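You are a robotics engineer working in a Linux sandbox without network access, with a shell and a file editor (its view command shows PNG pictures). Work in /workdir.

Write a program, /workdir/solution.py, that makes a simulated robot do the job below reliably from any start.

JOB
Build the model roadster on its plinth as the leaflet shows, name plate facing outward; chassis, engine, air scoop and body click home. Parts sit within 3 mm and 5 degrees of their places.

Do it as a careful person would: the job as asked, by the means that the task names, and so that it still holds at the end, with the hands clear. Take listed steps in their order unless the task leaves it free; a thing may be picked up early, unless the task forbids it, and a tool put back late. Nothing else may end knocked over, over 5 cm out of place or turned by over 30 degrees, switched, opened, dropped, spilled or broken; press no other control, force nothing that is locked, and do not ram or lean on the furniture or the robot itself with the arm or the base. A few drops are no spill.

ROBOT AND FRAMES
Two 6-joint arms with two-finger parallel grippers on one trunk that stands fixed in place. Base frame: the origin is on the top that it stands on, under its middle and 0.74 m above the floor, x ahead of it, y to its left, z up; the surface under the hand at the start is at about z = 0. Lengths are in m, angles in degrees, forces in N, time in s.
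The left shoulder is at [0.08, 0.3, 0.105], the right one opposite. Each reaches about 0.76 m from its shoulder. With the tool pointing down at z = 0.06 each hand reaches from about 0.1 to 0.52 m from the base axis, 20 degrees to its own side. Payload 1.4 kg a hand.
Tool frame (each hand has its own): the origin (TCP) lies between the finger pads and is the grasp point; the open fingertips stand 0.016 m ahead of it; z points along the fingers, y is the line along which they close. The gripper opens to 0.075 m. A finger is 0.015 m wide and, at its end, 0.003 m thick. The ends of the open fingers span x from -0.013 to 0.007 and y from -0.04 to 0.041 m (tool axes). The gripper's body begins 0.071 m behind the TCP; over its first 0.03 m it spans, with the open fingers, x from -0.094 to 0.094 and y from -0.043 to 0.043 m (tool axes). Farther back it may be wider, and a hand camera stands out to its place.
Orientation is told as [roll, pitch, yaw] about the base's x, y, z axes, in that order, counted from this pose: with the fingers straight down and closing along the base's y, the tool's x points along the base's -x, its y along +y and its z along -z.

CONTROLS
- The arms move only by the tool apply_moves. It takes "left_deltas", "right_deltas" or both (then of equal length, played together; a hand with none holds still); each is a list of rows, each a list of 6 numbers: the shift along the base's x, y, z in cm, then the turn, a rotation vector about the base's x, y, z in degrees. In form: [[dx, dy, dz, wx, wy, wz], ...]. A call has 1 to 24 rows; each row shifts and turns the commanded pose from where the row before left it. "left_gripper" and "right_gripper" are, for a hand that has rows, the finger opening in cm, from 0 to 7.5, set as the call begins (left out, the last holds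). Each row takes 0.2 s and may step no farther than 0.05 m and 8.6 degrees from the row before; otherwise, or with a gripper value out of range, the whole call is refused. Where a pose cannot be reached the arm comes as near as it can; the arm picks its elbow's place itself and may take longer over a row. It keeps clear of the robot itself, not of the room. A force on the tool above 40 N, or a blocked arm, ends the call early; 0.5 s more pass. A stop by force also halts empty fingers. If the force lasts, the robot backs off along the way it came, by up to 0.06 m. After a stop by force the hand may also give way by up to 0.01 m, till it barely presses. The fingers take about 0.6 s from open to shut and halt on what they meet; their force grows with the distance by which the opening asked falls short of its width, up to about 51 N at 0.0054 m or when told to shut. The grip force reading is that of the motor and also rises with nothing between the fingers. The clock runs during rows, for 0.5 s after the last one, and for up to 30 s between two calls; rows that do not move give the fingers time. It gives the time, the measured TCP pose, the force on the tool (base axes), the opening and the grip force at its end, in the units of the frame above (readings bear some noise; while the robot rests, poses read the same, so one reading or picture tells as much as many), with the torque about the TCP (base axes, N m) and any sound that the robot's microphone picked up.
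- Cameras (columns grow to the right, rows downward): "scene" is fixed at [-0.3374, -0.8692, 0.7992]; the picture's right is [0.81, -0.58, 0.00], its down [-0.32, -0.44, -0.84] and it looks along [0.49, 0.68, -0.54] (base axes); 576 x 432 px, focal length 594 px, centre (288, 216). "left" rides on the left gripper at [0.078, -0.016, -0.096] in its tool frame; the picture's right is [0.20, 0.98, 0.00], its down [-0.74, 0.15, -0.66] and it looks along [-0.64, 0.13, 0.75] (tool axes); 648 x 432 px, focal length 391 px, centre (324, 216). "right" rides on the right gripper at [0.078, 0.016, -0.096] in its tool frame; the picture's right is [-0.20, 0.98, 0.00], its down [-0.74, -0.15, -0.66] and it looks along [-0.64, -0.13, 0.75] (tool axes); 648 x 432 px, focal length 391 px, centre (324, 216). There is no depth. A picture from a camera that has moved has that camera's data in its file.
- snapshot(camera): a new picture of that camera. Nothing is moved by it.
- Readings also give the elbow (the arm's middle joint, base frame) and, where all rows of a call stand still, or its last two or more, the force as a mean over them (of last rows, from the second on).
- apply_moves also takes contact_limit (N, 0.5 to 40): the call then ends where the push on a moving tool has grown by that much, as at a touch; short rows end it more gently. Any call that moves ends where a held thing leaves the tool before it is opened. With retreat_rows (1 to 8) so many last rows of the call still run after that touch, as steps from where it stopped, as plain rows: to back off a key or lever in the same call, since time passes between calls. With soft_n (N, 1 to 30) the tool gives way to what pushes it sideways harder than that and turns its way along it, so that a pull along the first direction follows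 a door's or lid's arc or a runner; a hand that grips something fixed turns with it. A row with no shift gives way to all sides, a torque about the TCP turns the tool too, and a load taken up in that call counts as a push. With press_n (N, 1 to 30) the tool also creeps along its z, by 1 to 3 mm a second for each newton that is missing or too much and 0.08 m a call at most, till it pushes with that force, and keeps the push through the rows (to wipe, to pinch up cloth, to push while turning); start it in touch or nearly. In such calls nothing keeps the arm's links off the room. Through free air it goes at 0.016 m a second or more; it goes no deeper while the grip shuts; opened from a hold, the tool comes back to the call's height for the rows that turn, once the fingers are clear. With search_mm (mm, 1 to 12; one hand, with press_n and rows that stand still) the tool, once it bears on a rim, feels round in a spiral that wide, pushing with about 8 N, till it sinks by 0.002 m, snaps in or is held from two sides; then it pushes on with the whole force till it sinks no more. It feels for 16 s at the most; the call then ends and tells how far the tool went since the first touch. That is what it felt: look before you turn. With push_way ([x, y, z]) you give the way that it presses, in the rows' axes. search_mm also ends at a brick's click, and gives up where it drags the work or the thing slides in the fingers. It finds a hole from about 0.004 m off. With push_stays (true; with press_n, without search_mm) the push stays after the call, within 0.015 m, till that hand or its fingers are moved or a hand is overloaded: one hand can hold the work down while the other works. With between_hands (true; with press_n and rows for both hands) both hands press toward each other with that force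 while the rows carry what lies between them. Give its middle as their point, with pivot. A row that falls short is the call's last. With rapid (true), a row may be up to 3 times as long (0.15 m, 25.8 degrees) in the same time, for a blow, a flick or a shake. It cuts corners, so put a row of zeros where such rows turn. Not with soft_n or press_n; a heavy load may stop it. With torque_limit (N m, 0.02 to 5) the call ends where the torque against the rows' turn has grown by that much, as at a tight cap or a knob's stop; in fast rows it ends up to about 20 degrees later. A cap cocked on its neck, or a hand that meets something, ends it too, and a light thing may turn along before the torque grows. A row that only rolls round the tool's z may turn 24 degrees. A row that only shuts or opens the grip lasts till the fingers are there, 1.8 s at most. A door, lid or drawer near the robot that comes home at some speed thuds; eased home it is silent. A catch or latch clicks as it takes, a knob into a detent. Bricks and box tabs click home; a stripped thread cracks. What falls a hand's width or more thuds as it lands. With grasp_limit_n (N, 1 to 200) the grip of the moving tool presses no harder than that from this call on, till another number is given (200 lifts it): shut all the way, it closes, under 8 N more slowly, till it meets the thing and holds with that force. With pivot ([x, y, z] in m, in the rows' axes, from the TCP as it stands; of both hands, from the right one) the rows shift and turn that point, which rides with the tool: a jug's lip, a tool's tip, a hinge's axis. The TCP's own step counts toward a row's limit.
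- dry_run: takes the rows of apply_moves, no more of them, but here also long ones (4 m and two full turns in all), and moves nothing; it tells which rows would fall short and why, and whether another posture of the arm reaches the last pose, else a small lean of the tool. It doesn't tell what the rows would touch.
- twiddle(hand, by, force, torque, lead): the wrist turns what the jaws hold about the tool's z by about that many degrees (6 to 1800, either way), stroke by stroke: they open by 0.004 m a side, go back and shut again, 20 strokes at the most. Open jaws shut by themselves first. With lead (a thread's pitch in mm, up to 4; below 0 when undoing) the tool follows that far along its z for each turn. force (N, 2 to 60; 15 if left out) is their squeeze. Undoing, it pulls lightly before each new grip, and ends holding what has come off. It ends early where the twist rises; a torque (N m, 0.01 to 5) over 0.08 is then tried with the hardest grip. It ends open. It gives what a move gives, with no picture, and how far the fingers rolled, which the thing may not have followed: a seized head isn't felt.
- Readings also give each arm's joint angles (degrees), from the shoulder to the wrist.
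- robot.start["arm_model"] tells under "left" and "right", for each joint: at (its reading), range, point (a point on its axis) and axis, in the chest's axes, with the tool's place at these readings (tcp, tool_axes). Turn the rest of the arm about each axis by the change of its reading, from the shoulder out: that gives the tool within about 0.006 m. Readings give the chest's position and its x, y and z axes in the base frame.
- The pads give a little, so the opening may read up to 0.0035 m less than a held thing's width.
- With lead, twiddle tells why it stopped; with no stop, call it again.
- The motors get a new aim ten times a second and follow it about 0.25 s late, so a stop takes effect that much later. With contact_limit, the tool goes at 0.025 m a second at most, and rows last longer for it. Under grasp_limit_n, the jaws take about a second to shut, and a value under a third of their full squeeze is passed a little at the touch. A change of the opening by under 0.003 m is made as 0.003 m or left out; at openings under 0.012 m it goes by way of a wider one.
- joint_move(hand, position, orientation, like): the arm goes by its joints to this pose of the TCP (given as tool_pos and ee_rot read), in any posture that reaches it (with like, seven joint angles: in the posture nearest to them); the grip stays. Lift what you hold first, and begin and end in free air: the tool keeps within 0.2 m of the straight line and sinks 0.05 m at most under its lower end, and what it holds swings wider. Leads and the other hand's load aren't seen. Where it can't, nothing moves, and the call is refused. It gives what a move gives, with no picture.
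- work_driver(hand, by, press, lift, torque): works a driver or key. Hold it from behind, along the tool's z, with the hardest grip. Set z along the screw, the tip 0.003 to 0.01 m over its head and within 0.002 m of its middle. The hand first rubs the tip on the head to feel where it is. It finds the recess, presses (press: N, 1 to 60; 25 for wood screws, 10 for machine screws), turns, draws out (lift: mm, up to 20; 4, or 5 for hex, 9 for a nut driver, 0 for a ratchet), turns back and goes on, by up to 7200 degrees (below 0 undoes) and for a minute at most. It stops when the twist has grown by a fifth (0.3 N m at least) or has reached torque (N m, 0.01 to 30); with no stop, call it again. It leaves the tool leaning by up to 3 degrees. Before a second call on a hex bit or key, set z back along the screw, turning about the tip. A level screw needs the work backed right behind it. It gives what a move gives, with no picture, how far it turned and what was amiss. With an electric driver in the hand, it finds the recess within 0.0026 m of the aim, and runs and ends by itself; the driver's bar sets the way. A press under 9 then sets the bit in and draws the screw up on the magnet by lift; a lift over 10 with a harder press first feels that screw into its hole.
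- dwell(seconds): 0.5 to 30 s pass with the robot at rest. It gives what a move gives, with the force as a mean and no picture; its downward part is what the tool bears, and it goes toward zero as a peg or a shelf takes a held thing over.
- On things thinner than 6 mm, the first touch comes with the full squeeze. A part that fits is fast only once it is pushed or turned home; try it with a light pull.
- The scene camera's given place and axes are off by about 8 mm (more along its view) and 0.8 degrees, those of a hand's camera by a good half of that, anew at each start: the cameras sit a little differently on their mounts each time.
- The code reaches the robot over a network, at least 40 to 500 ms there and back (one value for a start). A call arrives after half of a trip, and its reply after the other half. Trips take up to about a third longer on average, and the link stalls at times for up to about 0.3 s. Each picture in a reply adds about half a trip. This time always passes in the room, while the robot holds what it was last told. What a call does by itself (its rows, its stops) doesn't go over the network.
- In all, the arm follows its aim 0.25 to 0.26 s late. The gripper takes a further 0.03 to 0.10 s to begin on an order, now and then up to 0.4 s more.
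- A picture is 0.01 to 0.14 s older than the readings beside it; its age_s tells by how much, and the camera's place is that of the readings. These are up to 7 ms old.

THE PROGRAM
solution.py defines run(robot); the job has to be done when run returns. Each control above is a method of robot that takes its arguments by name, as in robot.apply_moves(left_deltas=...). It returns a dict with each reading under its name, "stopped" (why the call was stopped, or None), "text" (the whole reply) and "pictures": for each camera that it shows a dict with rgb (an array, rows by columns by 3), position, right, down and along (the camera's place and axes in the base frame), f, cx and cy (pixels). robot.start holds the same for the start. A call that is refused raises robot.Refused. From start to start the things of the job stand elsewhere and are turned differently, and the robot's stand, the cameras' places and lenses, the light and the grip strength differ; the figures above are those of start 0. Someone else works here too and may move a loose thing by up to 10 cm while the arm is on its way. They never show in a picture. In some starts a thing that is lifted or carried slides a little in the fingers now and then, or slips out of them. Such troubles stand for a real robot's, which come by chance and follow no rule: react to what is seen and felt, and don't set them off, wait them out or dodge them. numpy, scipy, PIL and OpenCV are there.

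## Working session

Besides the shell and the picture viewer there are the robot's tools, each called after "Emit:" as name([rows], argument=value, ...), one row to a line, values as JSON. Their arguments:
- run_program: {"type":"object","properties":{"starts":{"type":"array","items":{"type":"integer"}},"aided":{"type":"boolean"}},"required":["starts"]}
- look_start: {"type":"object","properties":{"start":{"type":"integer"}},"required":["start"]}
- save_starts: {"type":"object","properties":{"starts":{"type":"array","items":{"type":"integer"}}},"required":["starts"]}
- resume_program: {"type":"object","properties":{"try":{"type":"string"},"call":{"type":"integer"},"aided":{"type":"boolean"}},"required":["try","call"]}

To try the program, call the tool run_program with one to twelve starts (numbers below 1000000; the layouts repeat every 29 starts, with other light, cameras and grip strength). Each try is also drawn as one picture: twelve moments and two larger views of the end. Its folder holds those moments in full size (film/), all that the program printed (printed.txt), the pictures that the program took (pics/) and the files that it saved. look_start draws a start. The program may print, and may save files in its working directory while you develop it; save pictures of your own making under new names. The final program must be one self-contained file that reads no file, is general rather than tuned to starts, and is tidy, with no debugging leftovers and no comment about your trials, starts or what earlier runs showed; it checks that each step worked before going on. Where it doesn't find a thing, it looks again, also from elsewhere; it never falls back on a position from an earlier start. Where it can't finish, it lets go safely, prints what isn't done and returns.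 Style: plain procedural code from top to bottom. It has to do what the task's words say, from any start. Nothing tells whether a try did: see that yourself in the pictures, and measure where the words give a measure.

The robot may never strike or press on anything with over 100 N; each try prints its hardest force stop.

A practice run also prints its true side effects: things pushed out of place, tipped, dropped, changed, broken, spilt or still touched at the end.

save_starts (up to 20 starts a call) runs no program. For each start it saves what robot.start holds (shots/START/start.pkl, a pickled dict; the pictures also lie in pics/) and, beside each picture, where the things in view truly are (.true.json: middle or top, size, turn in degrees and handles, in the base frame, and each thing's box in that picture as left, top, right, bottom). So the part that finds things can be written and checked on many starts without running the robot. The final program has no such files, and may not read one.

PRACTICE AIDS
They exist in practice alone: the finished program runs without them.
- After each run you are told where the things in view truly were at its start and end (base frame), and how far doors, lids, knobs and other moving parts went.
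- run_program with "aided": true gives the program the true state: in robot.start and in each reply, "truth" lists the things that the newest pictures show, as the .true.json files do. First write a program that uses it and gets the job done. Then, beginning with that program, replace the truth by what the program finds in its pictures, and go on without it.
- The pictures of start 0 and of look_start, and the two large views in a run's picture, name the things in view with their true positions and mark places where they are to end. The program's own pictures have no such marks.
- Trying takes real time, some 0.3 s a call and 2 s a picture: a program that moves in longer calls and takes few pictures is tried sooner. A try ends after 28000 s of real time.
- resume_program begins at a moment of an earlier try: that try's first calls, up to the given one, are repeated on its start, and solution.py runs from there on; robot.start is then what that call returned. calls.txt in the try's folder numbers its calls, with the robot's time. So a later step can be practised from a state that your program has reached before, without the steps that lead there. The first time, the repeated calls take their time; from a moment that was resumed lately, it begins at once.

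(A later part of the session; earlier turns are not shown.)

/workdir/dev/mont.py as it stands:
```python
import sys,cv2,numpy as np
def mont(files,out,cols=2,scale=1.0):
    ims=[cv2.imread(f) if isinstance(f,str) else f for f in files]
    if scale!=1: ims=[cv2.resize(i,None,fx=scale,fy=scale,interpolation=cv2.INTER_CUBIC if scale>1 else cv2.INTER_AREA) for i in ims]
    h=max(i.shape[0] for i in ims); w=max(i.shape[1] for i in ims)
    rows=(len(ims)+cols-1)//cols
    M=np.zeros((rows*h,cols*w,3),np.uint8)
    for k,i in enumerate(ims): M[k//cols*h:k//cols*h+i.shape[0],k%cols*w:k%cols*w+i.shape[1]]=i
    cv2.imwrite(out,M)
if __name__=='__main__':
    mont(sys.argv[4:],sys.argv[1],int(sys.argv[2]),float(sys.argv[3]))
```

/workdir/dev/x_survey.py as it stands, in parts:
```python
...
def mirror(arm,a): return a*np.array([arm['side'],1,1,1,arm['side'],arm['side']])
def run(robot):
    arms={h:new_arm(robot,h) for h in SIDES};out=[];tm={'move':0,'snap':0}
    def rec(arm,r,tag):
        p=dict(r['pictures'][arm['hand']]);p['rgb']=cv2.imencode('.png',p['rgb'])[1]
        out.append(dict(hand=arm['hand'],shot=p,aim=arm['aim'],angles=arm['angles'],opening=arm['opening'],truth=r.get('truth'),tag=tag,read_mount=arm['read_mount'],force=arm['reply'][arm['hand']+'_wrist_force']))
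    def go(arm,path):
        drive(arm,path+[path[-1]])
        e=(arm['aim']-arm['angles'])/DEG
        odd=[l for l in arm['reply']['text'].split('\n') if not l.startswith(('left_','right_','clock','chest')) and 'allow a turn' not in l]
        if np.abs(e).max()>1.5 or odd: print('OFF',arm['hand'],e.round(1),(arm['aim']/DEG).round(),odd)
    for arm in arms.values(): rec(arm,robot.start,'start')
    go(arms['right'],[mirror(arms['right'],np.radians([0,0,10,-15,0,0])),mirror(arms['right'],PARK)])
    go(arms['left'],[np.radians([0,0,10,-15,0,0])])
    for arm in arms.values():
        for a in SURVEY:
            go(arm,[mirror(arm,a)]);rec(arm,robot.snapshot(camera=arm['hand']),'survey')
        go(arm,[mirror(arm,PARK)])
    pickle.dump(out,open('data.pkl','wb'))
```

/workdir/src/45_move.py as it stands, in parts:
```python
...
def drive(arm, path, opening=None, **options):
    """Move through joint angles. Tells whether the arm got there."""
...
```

View /workdir/runs/009_start1/film.png

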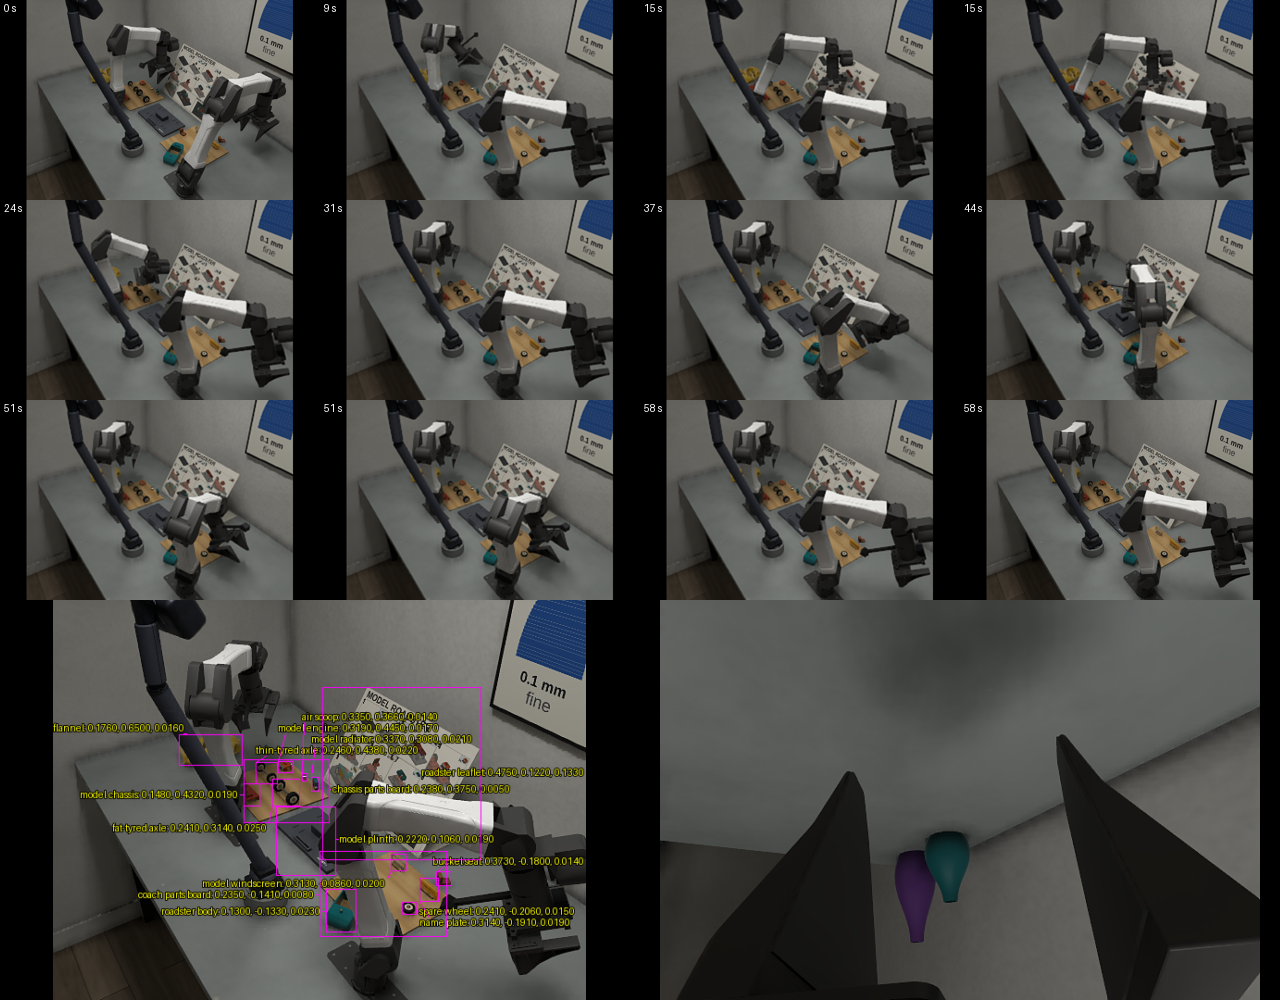

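```bash
cd /workdir; cat runs/009_start1/printed.txt; ls -l --time-style=full-iso runs/009_start1/pics/*.png | awk '{print $7,$9}' | sed 's/runs.*pics.//' | tr '\n' ' '; ls -l --time-style=full-iso runs/009_start1/ | awk '{print $7,$9}'; python3 dev/mont.py /tmp/m.png 4 0.7 $(ls runs/009_start1/pics/0[0-9][0-9]_{left,right}.png | grep -v 000)
```

```text
00:00:00.000000000 000_left.png 00:00:00.000000000 000_right.png 00:00:00.000000000 000_scene.png 00:00:00.000000000 005_left.png 00:00:00.000000000 007_left.png 00:00:00.000000000 009_left.png 00:00:00.000000000 012_left.png 00:00:00.000000000 014_left.png 00:00:00.000000000 016_left.png 00:00:00.000000000 019_left.png 00:00:00.000000000 021_left.png 00:00:00.000000000 025_right.png 00:00:00.000000000 028_right.png 00:00:00.000000000 030_right.png 00:00:00.000000000 032_right.png 00:00:00.000000000 035_right.png 00:00:00.000000000 037_right.png 00:00:00.000000000 040_right.png 00:00:00.000000000 042_right.png  
00:00:00.000000000 calls.txt
20:57:16.545855790 data.pkl
20:57:26.445855345 film
00:00:00.000000000 film.png
20:57:10.849704430 pics
20:55:37.004995218 printed.txt
20:55:36.669417655 solution.py
```

View /tmp/m.png

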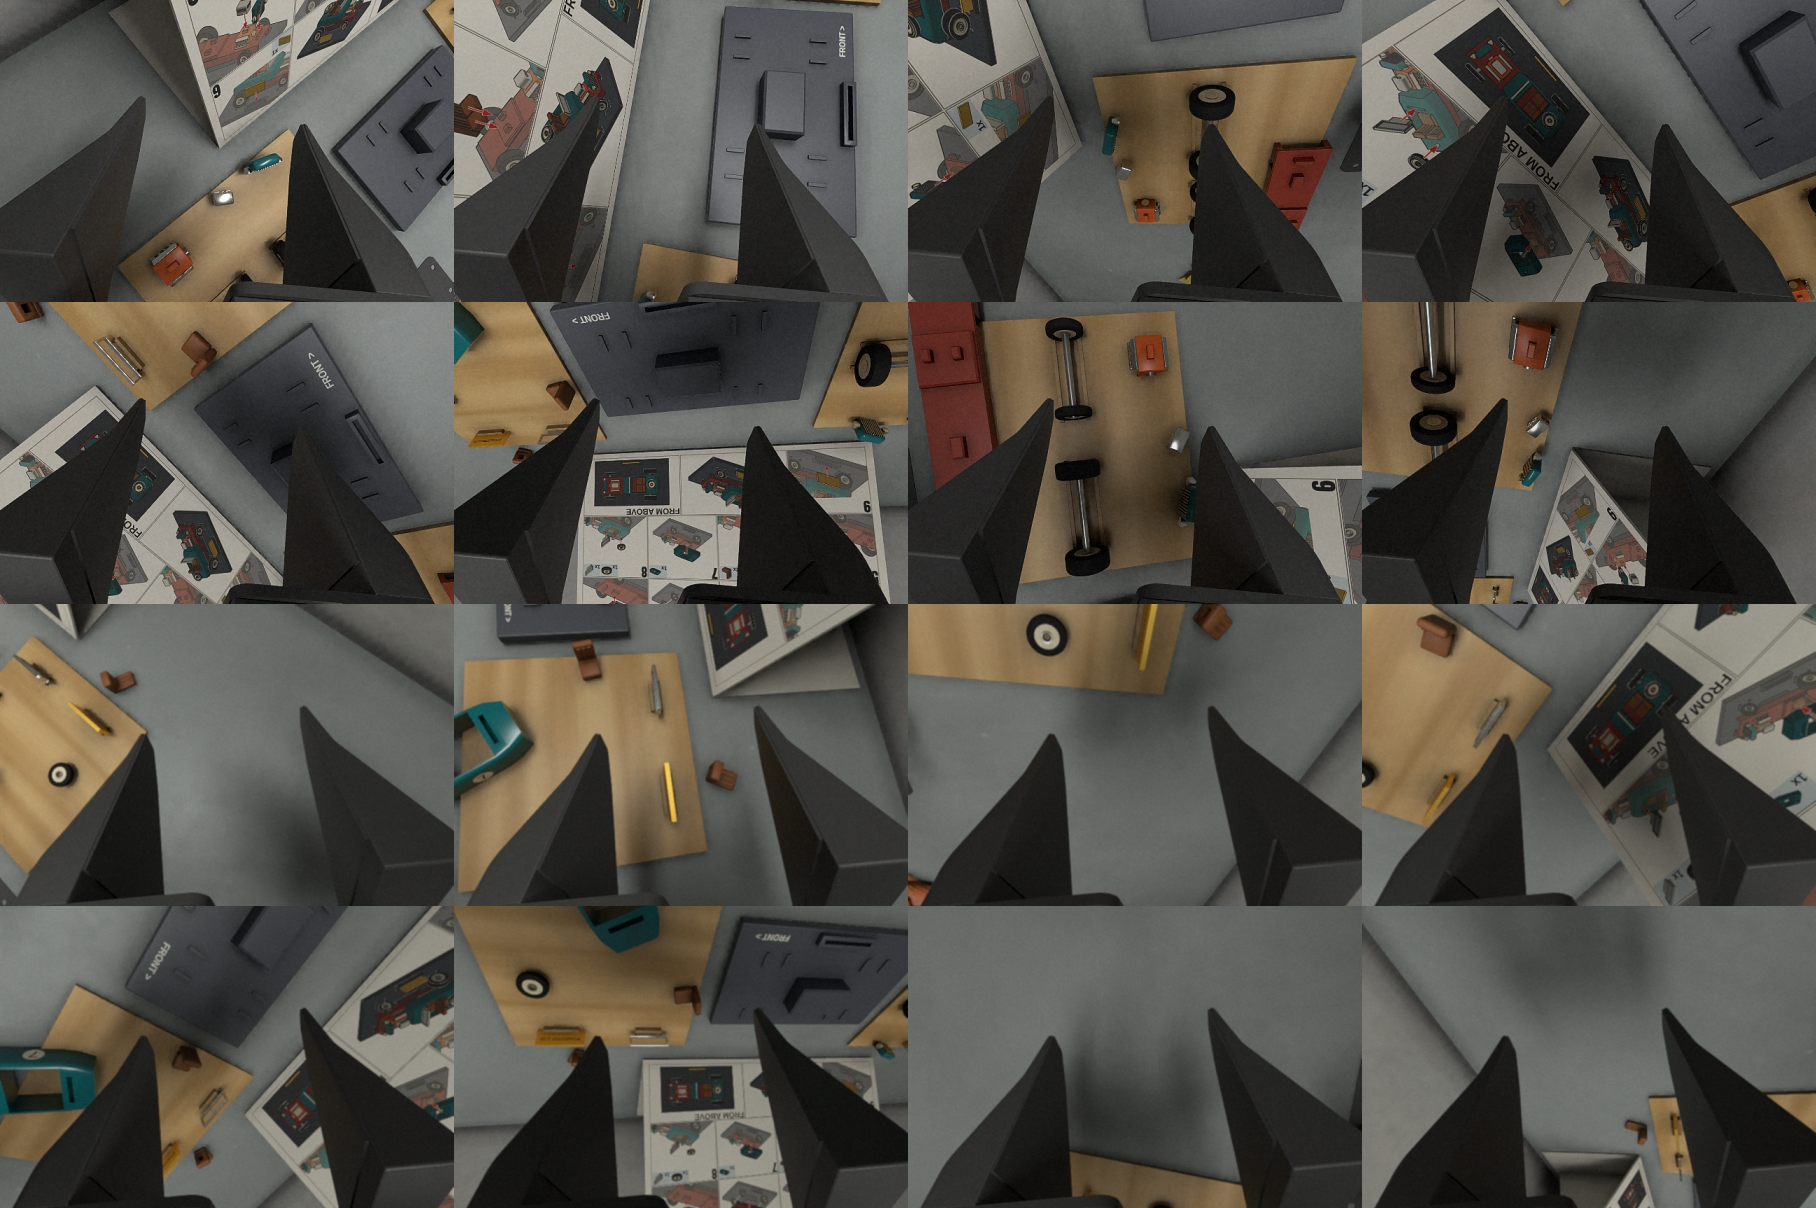

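```bash
cd /workdir; python3 - <<'E'
s=open('dev/x_survey.py').read()
s=s.replace("        drive(arm,path+[path[-1]])\n","        t=time.time();drive(arm,path+[path[-1]]);tm['move']+=time.time()-t\n")
s=s.replace("go(arm,[mirror(arm,a)]);rec(arm,robot.snapshot(camera=arm['hand']),'survey')","go(arm,[mirror(arm,a)]);t=time.time();rec(arm,robot.snapshot(camera=arm['hand']),'survey');tm['snap']+=time.time()-t")
s+="    print(tm)\n"
open('dev/x_survey.py','w').write(s)
E
cat src/10_geom.py src/20_parts.py src/40_arm.py src/45_move.py dev/x_survey.py > solution.py
```

```text
(no output)
```

Emit:
run_program(starts=[0,2,4,12,17,19], aided=true)

```text
start 0: the program ran to its end; ended at 70 s after 36 calls; force stops 0; side effects: none; picture: runs/010_start0/film.png
truly, at the start (base frame, m): model plinth middle [0.239, 0.018, 0.019], turned -114.0 degrees; thin-tyred axle middle [0.39, 0.371, 0.022], turned 114.0 degrees; fat-tyred axle middle [0.258, 0.206, 0.025], turned -101.0 degrees; model radiator middle [0.402, 0.144, 0.015], turned -93.0 degrees; bucket seat middle [0.39, 0.035, 0.016], turned -85.0 degrees; bucket seat middle [0.353, -0.25, 0.022], turned 96.0 degrees; spare wheel middle [0.317, -0.322, 0.015], turned -86.0 degrees; model windscreen middle [0.382, -0.197, 0.02], turned -176.0 degrees; name plate middle [0.388, -0.302, 0.019], turned -86.0 degrees; model chassis middle [0.226, 0.349, 0.019], turned 58.0 degrees; model engine middle [0.422, 0.233, 0.017], turned 173.0 degrees; air scoop middle [0.381, 0.289, 0.014], turned -132.0 degrees; roadster body middle [0.224, -0.238, 0.023], turned -169.0 degrees; chassis parts board middle [0.33, 0.29, 0.005], turned -90.0 degrees; coach parts board middle [0.308, -0.257, 0.008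], turned -86.0 degrees; flannel middle [0.276, 0.55, 0.016], its own corners [[0.392, 0.6, 0.001], [0.328, 0.517, 0.001], [0.198, 0.481, 0.001], [0.202, 0.631, 0.001]], 33% lying open
truly, at the end (base frame, m): model plinth middle [0.239, 0.018, 0.019], turned -114.0 degrees; thin-tyred axle middle [0.39, 0.371, 0.022], turned 114.0 degrees; fat-tyred axle middle [0.258, 0.206, 0.025], turned -101.0 degrees; model radiator middle [0.402, 0.144, 0.015], turned -93.0 degrees; bucket seat middle [0.39, 0.035, 0.016], turned -85.0 degrees; bucket seat middle [0.353, -0.25, 0.022], turned 96.0 degrees; spare wheel middle [0.317, -0.322, 0.015], turned -86.0 degrees; model windscreen middle [0.382, -0.197, 0.02], turned -176.0 degrees; name plate middle [0.388, -0.302, 0.019], turned -86.0 degrees; model chassis middle [0.226, 0.349, 0.019], turned 58.0 degrees; model engine middle [0.422, 0.233, 0.017], turned 173.0 degrees; air scoop middle [0.381, 0.289, 0.014], turned -132.0 degrees; roadster body middle [0.224, -0.238, 0.023], turned -169.0 degrees; flannel middle [0.276, 0.55, 0.016], its own corners [[0.392, 0.6, 0.001], [0.328, 0.517, 0.001], [0.198, 0.481, 0.001], [0.202, 0.631, 0.001]], 33% lying open; chassis parts board middle [0.33, 0.29, 0.005], turned -90.0 degrees; coach parts board middle [0.308, -0.257, 0.008], turned -86.0 degrees
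{'move': 30.19317126274109, 'snap': 11.850364685058594}

start 2: the program ran to its end; ended at 62 s after 36 calls; force stops 0; side effects: none; picture: runs/010_start2/film.png
truly, at the start (base frame, m): model plinth middle [0.253, 0.077, 0.019], turned 24.0 degrees; thin-tyred axle middle [0.336, 0.404, 0.022], turned 0.0 degrees; fat-tyred axle middle [0.383, 0.259, 0.025], turned -176.0 degrees; model radiator middle [0.448, 0.213, 0.015], turned -179.0 degrees; bucket seat middle [0.235, -0.055, 0.014], turned -47.0 degrees; bucket seat middle [0.31, -0.143, 0.022], turned -41.0 degrees; spare wheel middle [0.297, -0.249, 0.015], turned -80.0 degrees; model windscreen middle [0.347, -0.117, 0.02], turned -170.0 degrees; name plate middle [0.366, -0.221, 0.019], turned -80.0 degrees; model chassis middle [0.222, 0.337, 0.019], turned -69.0 degrees; model engine middle [0.425, 0.427, 0.017], turned 158.0 degrees; air scoop middle [0.388, 0.357, 0.014], turned 42.0 degrees; roadster body middle [0.229, -0.244, 0.023], turned -86.0 degrees; chassis parts board middle [0.33, 0.34, 0.005], turned -90.0 degrees; coach parts board middle [0.281, -0.186, 0.008], turned -80.0 degrees; roadster leaflet middle [0.569, 0.088, 0.133], turned -91.0 degrees
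truly, at the end (base frame, m): model plinth middle [0.253, 0.077, 0.019], turned 24.0 degrees; thin-tyred axle middle [0.336, 0.404, 0.022], turned 0.0 degrees; fat-tyred axle middle [0.383, 0.259, 0.025], turned -176.0 degrees; model radiator middle [0.448, 0.213, 0.015], turned -179.0 degrees; bucket seat middle [0.235, -0.055, 0.014], turned -47.0 degrees; bucket seat middle [0.31, -0.143, 0.022], turned -41.0 degrees; spare wheel middle [0.297, -0.249, 0.015], turned -80.0 degrees; model windscreen middle [0.347, -0.117, 0.02], turned -170.0 degrees; name plate middle [0.366, -0.221, 0.019], turned -80.0 degrees; model chassis middle [0.222, 0.337, 0.019], turned -69.0 degrees; model engine middle [0.425, 0.427, 0.017], turned 158.0 degrees; air scoop middle [0.388, 0.357, 0.014], turned 42.0 degrees; roadster body middle [0.229, -0.244, 0.023], turned -86.0 degrees; flannel middle [0.276, 0.6, 0.016], its own corners [[0.392, 0.65, 0.001], [0.328, 0.567, 0.001], [0.198, 0.531, 0.001], [0.202, 0.681, 0.001]], 33% lying open; chassis parts board middle [0.33, 0.34, 0.005], turned -90.0 degrees; orange t-shirt middle [0.065, -0.666, 0.026], its own corners (two of the hem, then the upper outer ends) [[-0.024, -0.619, 0.002], [0.093, -0.737, 0.002], [0.112, -0.715, 0.016], [0.043, -0.592, 0.001]], the middle of its top edge [0.173, -0.73, 0.008], 20% lying open
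{'move': 28.092310190200806, 'snap': 10.935431718826294}

start 4: the program ran to its end; ended at 61 s after 36 calls; force stops 0; side effects: none; picture: runs/010_start4/film.png
truly, at the start (base frame, m): model plinth middle [0.338, 0.054, 0.019], turned -169.0 degrees; thin-tyred axle middle [0.386, 0.404, 0.022], turned 0.0 degrees; fat-tyred axle middle [0.384, 0.28, 0.025], turned 0.0 degrees; model radiator middle [0.305, 0.204, 0.009], turned 90.0 degrees; bucket seat middle [0.409, -0.184, 0.022], turned -11.0 degrees; spare wheel middle [0.38, -0.277, 0.015], turned -83.0 degrees; model windscreen middle [0.437, -0.149, 0.02], turned -173.0 degrees; name plate middle [0.45, -0.254, 0.019], turned -83.0 degrees; model chassis middle [0.268, 0.369, 0.018], turned 71.0 degrees; model engine middle [0.45, 0.248, 0.017], turned 114.0 degrees; air scoop middle [0.453, 0.361, 0.014], turned 14.0 degrees; roadster body middle [0.267, -0.236, 0.023], turned -107.0 degrees; chassis parts board middle [0.38, 0.34, 0.005], turned -90.0 degrees; coach parts board middle [0.367, -0.213, 0.008], turned -83.0 degrees; roadster leaflet middle [0.619, 0.082, 0.133], turned -90.0 degrees; flannel middle [0.326, 0.6, 0.016], its own corners [[0.442, 0.65, 0.001], [0.378, 0.567, 0.001], [0.248, 0.531, 0.001], [0.252, 0.681, 0.001]], 33% lying open
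truly, at the end (base frame, m): model plinth middle [0.338, 0.054, 0.019], turned -169.0 degrees; thin-tyred axle middle [0.386, 0.404, 0.022], turned 0.0 degrees; fat-tyred axle middle [0.384, 0.28, 0.025], turned 0.0 degrees; model radiator middle [0.305, 0.204, 0.009], turned 90.0 degrees; bucket seat middle [0.329, -0.077, 0.01], turned -3.0 degrees; model chassis middle [0.268, 0.369, 0.018], turned 71.0 degrees; model engine middle [0.45, 0.248, 0.017], turned 114.0 degrees; air scoop middle [0.453, 0.361, 0.014], turned 14.0 degrees; roadster body middle [0.267, -0.236, 0.023], turned -107.0 degrees; flannel middle [0.326, 0.6, 0.016], its own corners [[0.442, 0.65, 0.001], [0.378, 0.567, 0.001], [0.248, 0.531, 0.001], [0.252, 0.681, 0.001]], 33% lying open; chassis parts board middle [0.38, 0.34, 0.005], turned -90.0 degrees; orange t-shirt middle [0.115, -0.666, 0.026], its own corners (two of the hem, then the upper outer ends) [[0.026, -0.619, 0.002], [0.143, -0.737, 0.002], [0.162, -0.715, 0.016], [0.093, -0.592, 0.001]], the middle of its top edge [0.223, -0.73, 0.008], 20% lying open; coach parts board middle [0.367, -0.213, 0.008], turned -83.0 degrees
{'move': 25.500300407409668, 'snap': 12.01041030883789}

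start 12: the program ran to its end; ended at 75 s after 36 calls; force stops 0; side effects: none; picture: runs/010_start12/film.png
truly, at the start (base frame, m): model plinth middle [0.316, 0.032, 0.019], turned 174.0 degrees; thin-tyred axle middle [0.341, 0.353, 0.022], turned -2.0 degrees; fat-tyred axle middle [0.335, 0.229, 0.025], turned -2.0 degrees; model radiator middle [0.249, 0.19, 0.021], turned -137.0 degrees; bucket seat middle [0.335, -0.161, 0.022], turned -90.0 degrees; bucket seat middle [0.423, -0.133, 0.022], turned -178.0 degrees; spare wheel middle [0.335, -0.305, 0.015], turned -90.0 degrees; model windscreen middle [0.408, -0.185, 0.02], turned 180.0 degrees; name plate middle [0.408, -0.29, 0.019], turned -90.0 degrees; model chassis middle [0.259, 0.33, 0.019], turned 71.0 degrees; model engine middle [0.401, 0.331, 0.017], turned -125.0 degrees; air scoop middle [0.46, 0.251, 0.007], turned 87.0 degrees; roadster body middle [0.246, -0.242, 0.023], turned 167.0 degrees; chassis parts board middle [0.333, 0.29, 0.005], turned -92.0 degrees; coach parts board middle [0.33, -0.24, 0.008], turned -90.0 degrees; flannel middle [0.276, 0.55, 0.016], its own corners [[0.392, 0.6, 0.001], [0.328, 0.517, 0.001], [0.198, 0.481, 0.001], [0.202, 0.631, 0.001]], 33% lying open
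truly, at the end (base frame, m): model plinth middle [0.316, 0.032, 0.019], turned 174.0 degrees; thin-tyred axle middle [0.341, 0.353, 0.022], turned -2.0 degrees; fat-tyred axle middle [0.335, 0.229, 0.025], turned -2.0 degrees; model radiator middle [0.249, 0.19, 0.021], turned -137.0 degrees; bucket seat middle [0.335, -0.161, 0.022], turned -90.0 degrees; bucket seat middle [0.423, -0.133, 0.022], turned -178.0 degrees; spare wheel middle [0.335, -0.305, 0.015], turned -90.0 degrees; model windscreen middle [0.408, -0.185, 0.02], turned 180.0 degrees; name plate middle [0.408, -0.29, 0.019], turned -90.0 degrees; model chassis middle [0.259, 0.33, 0.019], turned 71.0 degrees; model engine middle [0.401, 0.331, 0.017], turned -125.0 degrees; air scoop middle [0.46, 0.251, 0.007], turned 87.0 degrees; roadster body middle [0.246, -0.242, 0.023], turned 167.0 degrees; flannel middle [0.276, 0.55, 0.016], its own corners [[0.392, 0.6, 0.001], [0.328, 0.517, 0.001], [0.198, 0.481, 0.001], [0.202, 0.631, 0.001]], 33% lying open; chassis parts board middle [0.333, 0.29, 0.005], turned -92.0 degrees; coach parts board middle [0.33, -0.24, 0.008], turned -90.0 degrees
{'move': 29.622819185256958, 'snap': 12.752225399017334}

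start 17: the program ran to its end; ended at 59 s after 36 calls; force stops 0; side effects: none; picture: runs/010_start17/film.png
truly, at the start (base frame, m): model plinth middle [0.223, 0.097, 0.019], turned 171.0 degrees; thin-tyred axle middle [0.297, 0.414, 0.022], turned 98.0 degrees; fat-tyred axle middle [0.284, 0.28, 0.025], turned 0.0 degrees; model radiator middle [0.354, 0.227, 0.021], turned 157.0 degrees; bucket seat middle [0.332, -0.055, 0.016], turned -120.0 degrees; bucket seat middle [0.145, -0.267, 0.014], turned -7.0 degrees; spare wheel middle [0.286, -0.259, 0.015], turned -91.0 degrees; model windscreen middle [0.361, -0.14, 0.02], turned 179.0 degrees; name plate middle [0.359, -0.245, 0.019], turned -91.0 degrees; model chassis middle [0.21, 0.336, 0.019], turned -90.0 degrees; model engine middle [0.374, 0.356, 0.017], turned 19.0 degrees; air scoop middle [0.408, 0.295, 0.007], turned -119.0 degrees; roadster body middle [0.17, -0.085, 0.022], turned 157.0 degrees; chassis parts board middle [0.28, 0.34, 0.005], turned -90.0 degrees; coach parts board middle [0.282, -0.194, 0.008], turned -91.0 degrees; roadster leaflet middle [0.517, 0.058, 0.133], turned -91.0 degrees
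truly, at the end (base frame, m): model plinth middle [0.223, 0.097, 0.019], turned 171.0 degrees; thin-tyred axle middle [0.297, 0.414, 0.022], turned 98.0 degrees; fat-tyred axle middle [0.284, 0.28, 0.025], turned 0.0 degrees; model radiator middle [0.354, 0.227, 0.021], turned 157.0 degrees; bucket seat middle [0.332, -0.055, 0.016], turned -120.0 degrees; bucket seat middle [0.145, -0.267, 0.014], turned -7.0 degrees; spare wheel middle [0.286, -0.259, 0.015], turned -91.0 degrees; model windscreen middle [0.361, -0.14, 0.02], turned 179.0 degrees; name plate middle [0.359, -0.245, 0.019], turned -91.0 degrees; model chassis middle [0.21, 0.336, 0.019], turned -90.0 degrees; model engine middle [0.374, 0.356, 0.017], turned 19.0 degrees; air scoop middle [0.408, 0.295, 0.007], turned -119.0 degrees; roadster body middle [0.17, -0.085, 0.022], turned 157.0 degrees; flannel middle [0.226, 0.6, 0.016], its own corners [[0.342, 0.65, 0.001], [0.278, 0.567, 0.001], [0.148, 0.531, 0.001], [0.152, 0.681, 0.001]], 33% lying open; chassis parts board middle [0.28, 0.34, 0.005], turned -90.0 degrees; coach parts board middle [0.282, -0.194, 0.008], turned -91.0 degrees
{'move': 25.574501037597656, 'snap': 12.16705322265625}

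start 19: the program ran to its end; ended at 71 s after 36 calls; force stops 0; side effects: none; picture: runs/010_start19/film.png
truly, at the start (base frame, m): model plinth middle [0.27, -0.09, 0.019], turned -25.0 degrees; thin-tyred axle middle [0.336, 0.254, 0.022], turned 0.0 degrees; fat-tyred axle middle [0.334, 0.13, 0.025], turned 0.0 degrees; model radiator middle [0.413, 0.141, 0.021], turned 2.0 degrees; bucket seat middle [0.371, -0.231, 0.022], turned 26.0 degrees; bucket seat middle [0.298, -0.333, 0.022], turned 172.0 degrees; spare wheel middle [0.335, -0.405, 0.015], turned -90.0 degrees; model windscreen middle [0.408, -0.285, 0.02], turned 180.0 degrees; name plate middle [0.408, -0.39, 0.019], turned -90.0 degrees; model chassis middle [0.214, 0.23, 0.018], turned -38.0 degrees; model engine middle [0.4, 0.224, 0.017], turned 86.0 degrees; air scoop middle [0.281, 0.046, 0.008], turned 23.0 degrees; roadster body middle [0.227, -0.271, 0.023], turned -90.0 degrees; coach parts board middle [0.33, -0.34, 0.008], turned -90.0 degrees; chassis parts board middle [0.33, 0.19, 0.005], turned -90.0 degrees; roadster leaflet middle [0.555, -0.14, 0.133], turned -90.0 degrees
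truly, at the end (base frame, m): model plinth middle [0.27, -0.09, 0.019], turned -25.0 degrees; thin-tyred axle middle [0.336, 0.254, 0.022], turned 0.0 degrees; fat-tyred axle middle [0.334, 0.13, 0.025], turned 0.0 degrees; model radiator middle [0.413, 0.141, 0.021], turned 2.0 degrees; bucket seat middle [0.371, -0.231, 0.022], turned 26.0 degrees; bucket seat middle [0.298, -0.333, 0.022], turned 172.0 degrees; spare wheel middle [0.335, -0.405, 0.015], turned -90.0 degrees; model windscreen middle [0.408, -0.285, 0.02], turned 180.0 degrees; name plate middle [0.408, -0.39, 0.019], turned -90.0 degrees; model chassis middle [0.214, 0.23, 0.018], turned -38.0 degrees; model engine middle [0.4, 0.224, 0.017], turned 86.0 degrees; air scoop middle [0.281, 0.046, 0.008], turned 23.0 degrees; roadster body middle [0.227, -0.271, 0.023], turned -90.0 degrees; flannel middle [0.276, 0.45, 0.016], its own corners [[0.392, 0.5, 0.001], [0.328, 0.417, 0.001], [0.198, 0.381, 0.001], [0.202, 0.531, 0.001]], 33% lying open; coach parts board middle [0.33, -0.34, 0.008], turned -90.0 degrees; chassis parts board middle [0.33, 0.19, 0.005], turned -90.0 degrees
OFF right [-0.  -0.   0.2 -0.4  0.1  0. ] [-45. -15.  20. -25.  -0.  -0.] ['head pan, tilt: [1.7, 62.6]']
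OFF left [ 0.2 -0.2  0.4 -0.7  0.3 -0.1] [  0.   0.  10. -15.   0.   0.] ['head pan, tilt: [1.7, 62.6]']
OFF left [ 0.2 -0.2  0.4 -0.7 -0.1  0.5] [ 40.   5.  15. -20. -50.  95.] ['head pan, tilt: [1.7, 62.6]']
OFF left [ 0.1 -0.2  0.2 -0.1 -0.2 -0.5] [ 10.  -5.  35. -30. -55.  75.] ['head pan, tilt: [1.7, 62.6]']
OFF left [-0.1 -0.2 -0.3  0.5  0.1  0.1] [-10. -10.  20. -15.   0.  80.] ['head pan, tilt: [1.7, 62.6]']
OFF left [-0.1  0.7 -0.5  0.4 -0.2 -0.2] [-35.  25. -20. -10. -10.  75.] ['head pan, tilt: [1.7, 62.6]']
OFF left [ 0.  -0.5  0.5 -0.4  0.3 -0.1] [-60.   0.  10. -25.   0. 100.] ['head pan, tilt: [1.7, 62.6]']
OFF left [-0.1 -0.   0.   0.1  0.2  0. ] [-60. -15.  15. -10.   5.  40.] ['head pan, tilt: [1.7, 62.6]']
OFF left [ 0.   0.1 -0.1  0.1  0.2  0.2] [-20. -15.  40. -20.  40. -85.] ['head pan, tilt: [1.7, 62.6]']
OFF left [-0.2  0.5 -0.9  0.8 -0.2  0.2] [  25.    5.    5.  -15.   -5. -110.] ['head pan, tilt: [1.7, 62.6]']
OFF left [ 0.2 -0.2  0.1  0.1  0.5  0.2] [ 45. -15.  20. -25.   0.   0.] ['head pan, tilt: [1.7, 62.6]']
OFF right [ 0.3  0.1 -0.4  0.1  0.1 -0.6] [-40.   5.  15. -20.  50. -95.] ['head pan, tilt: [1.7, 62.6]']
OFF right [-0.3 -0.1  0.3  0.3  0.3  1. ] [-10.  -5.  35. -30.  55. -75.] ['head pan, tilt: [1.7, 62.6]']
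OFF right [ 0.2 -0.6  0.2  0.3 -0.2 -0.1] [ 10. -10.  20. -15.  -0. -80.] ['head pan, tilt: [1.7, 62.6]']
OFF right [-0.  -0.   0.   0.4  0.2  0.2] [ 35.  25. -20. -10.  10. -75.] ['head pan, tilt: [1.7, 62.6]']
OFF right [-0.  -0.4  0.7 -0.7 -0.6 -0.1] [  60.    0.   10.  -25.   -0. -100.] ['head pan, tilt: [1.7, 62.6]']
OFF right [ 0.2 -0.3  0.1  0.4 -0.4  0.1] [ 60. -15.  15. -10.  -5. -40.] ['head pan, tilt: [1.7, 62.6]']
OFF right [-0.1 -0.1 -0.  -0.1 -0.1  0. ] [ 20. -15.  40. -20. -40.  85.] ['head pan, tilt: [1.7, 62.6]']
OFF right [-0.   0.5 -0.7  0.6  0.2  0. ] [-25.   5.   5. -15.   5. 110.] ['head pan, tilt: [1.7, 62.6]']
OFF right [ 0.2 -0.4  0.1 -0.2 -0.4 -0.5] [-45. -15.  20. -25.  -0.  -0.] ['head pan, tilt: [1.7, 62.6]']
{'move': 30.208675861358643, 'snap': 12.083415746688843}
```

```bash
cd /workdir; ls -l --time-style=full-iso runs/010*/{solution.py,data.pkl} | awk '{print $7,$9}'
```

```text
20:58:52.105851498 runs/010_start0/data.pkl
20:58:08.528621496 runs/010_start0/solution.py
20:58:52.933851461 runs/010_start12/data.pkl
20:58:09.211344859 runs/010_start12/solution.py
20:58:48.269851671 runs/010_start17/data.pkl
20:58:09.144348236 runs/010_start17/solution.py
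20:59:04.293850951 runs/010_start19/data.pkl
20:58:20.718934050 runs/010_start19/solution.py
20:58:49.169851630 runs/010_start2/data.pkl
20:58:08.641259346 runs/010_start2/solution.py
20:59:00.233851133 runs/010_start4/data.pkl
20:58:21.415950127 runs/010_start4/solution.py
```

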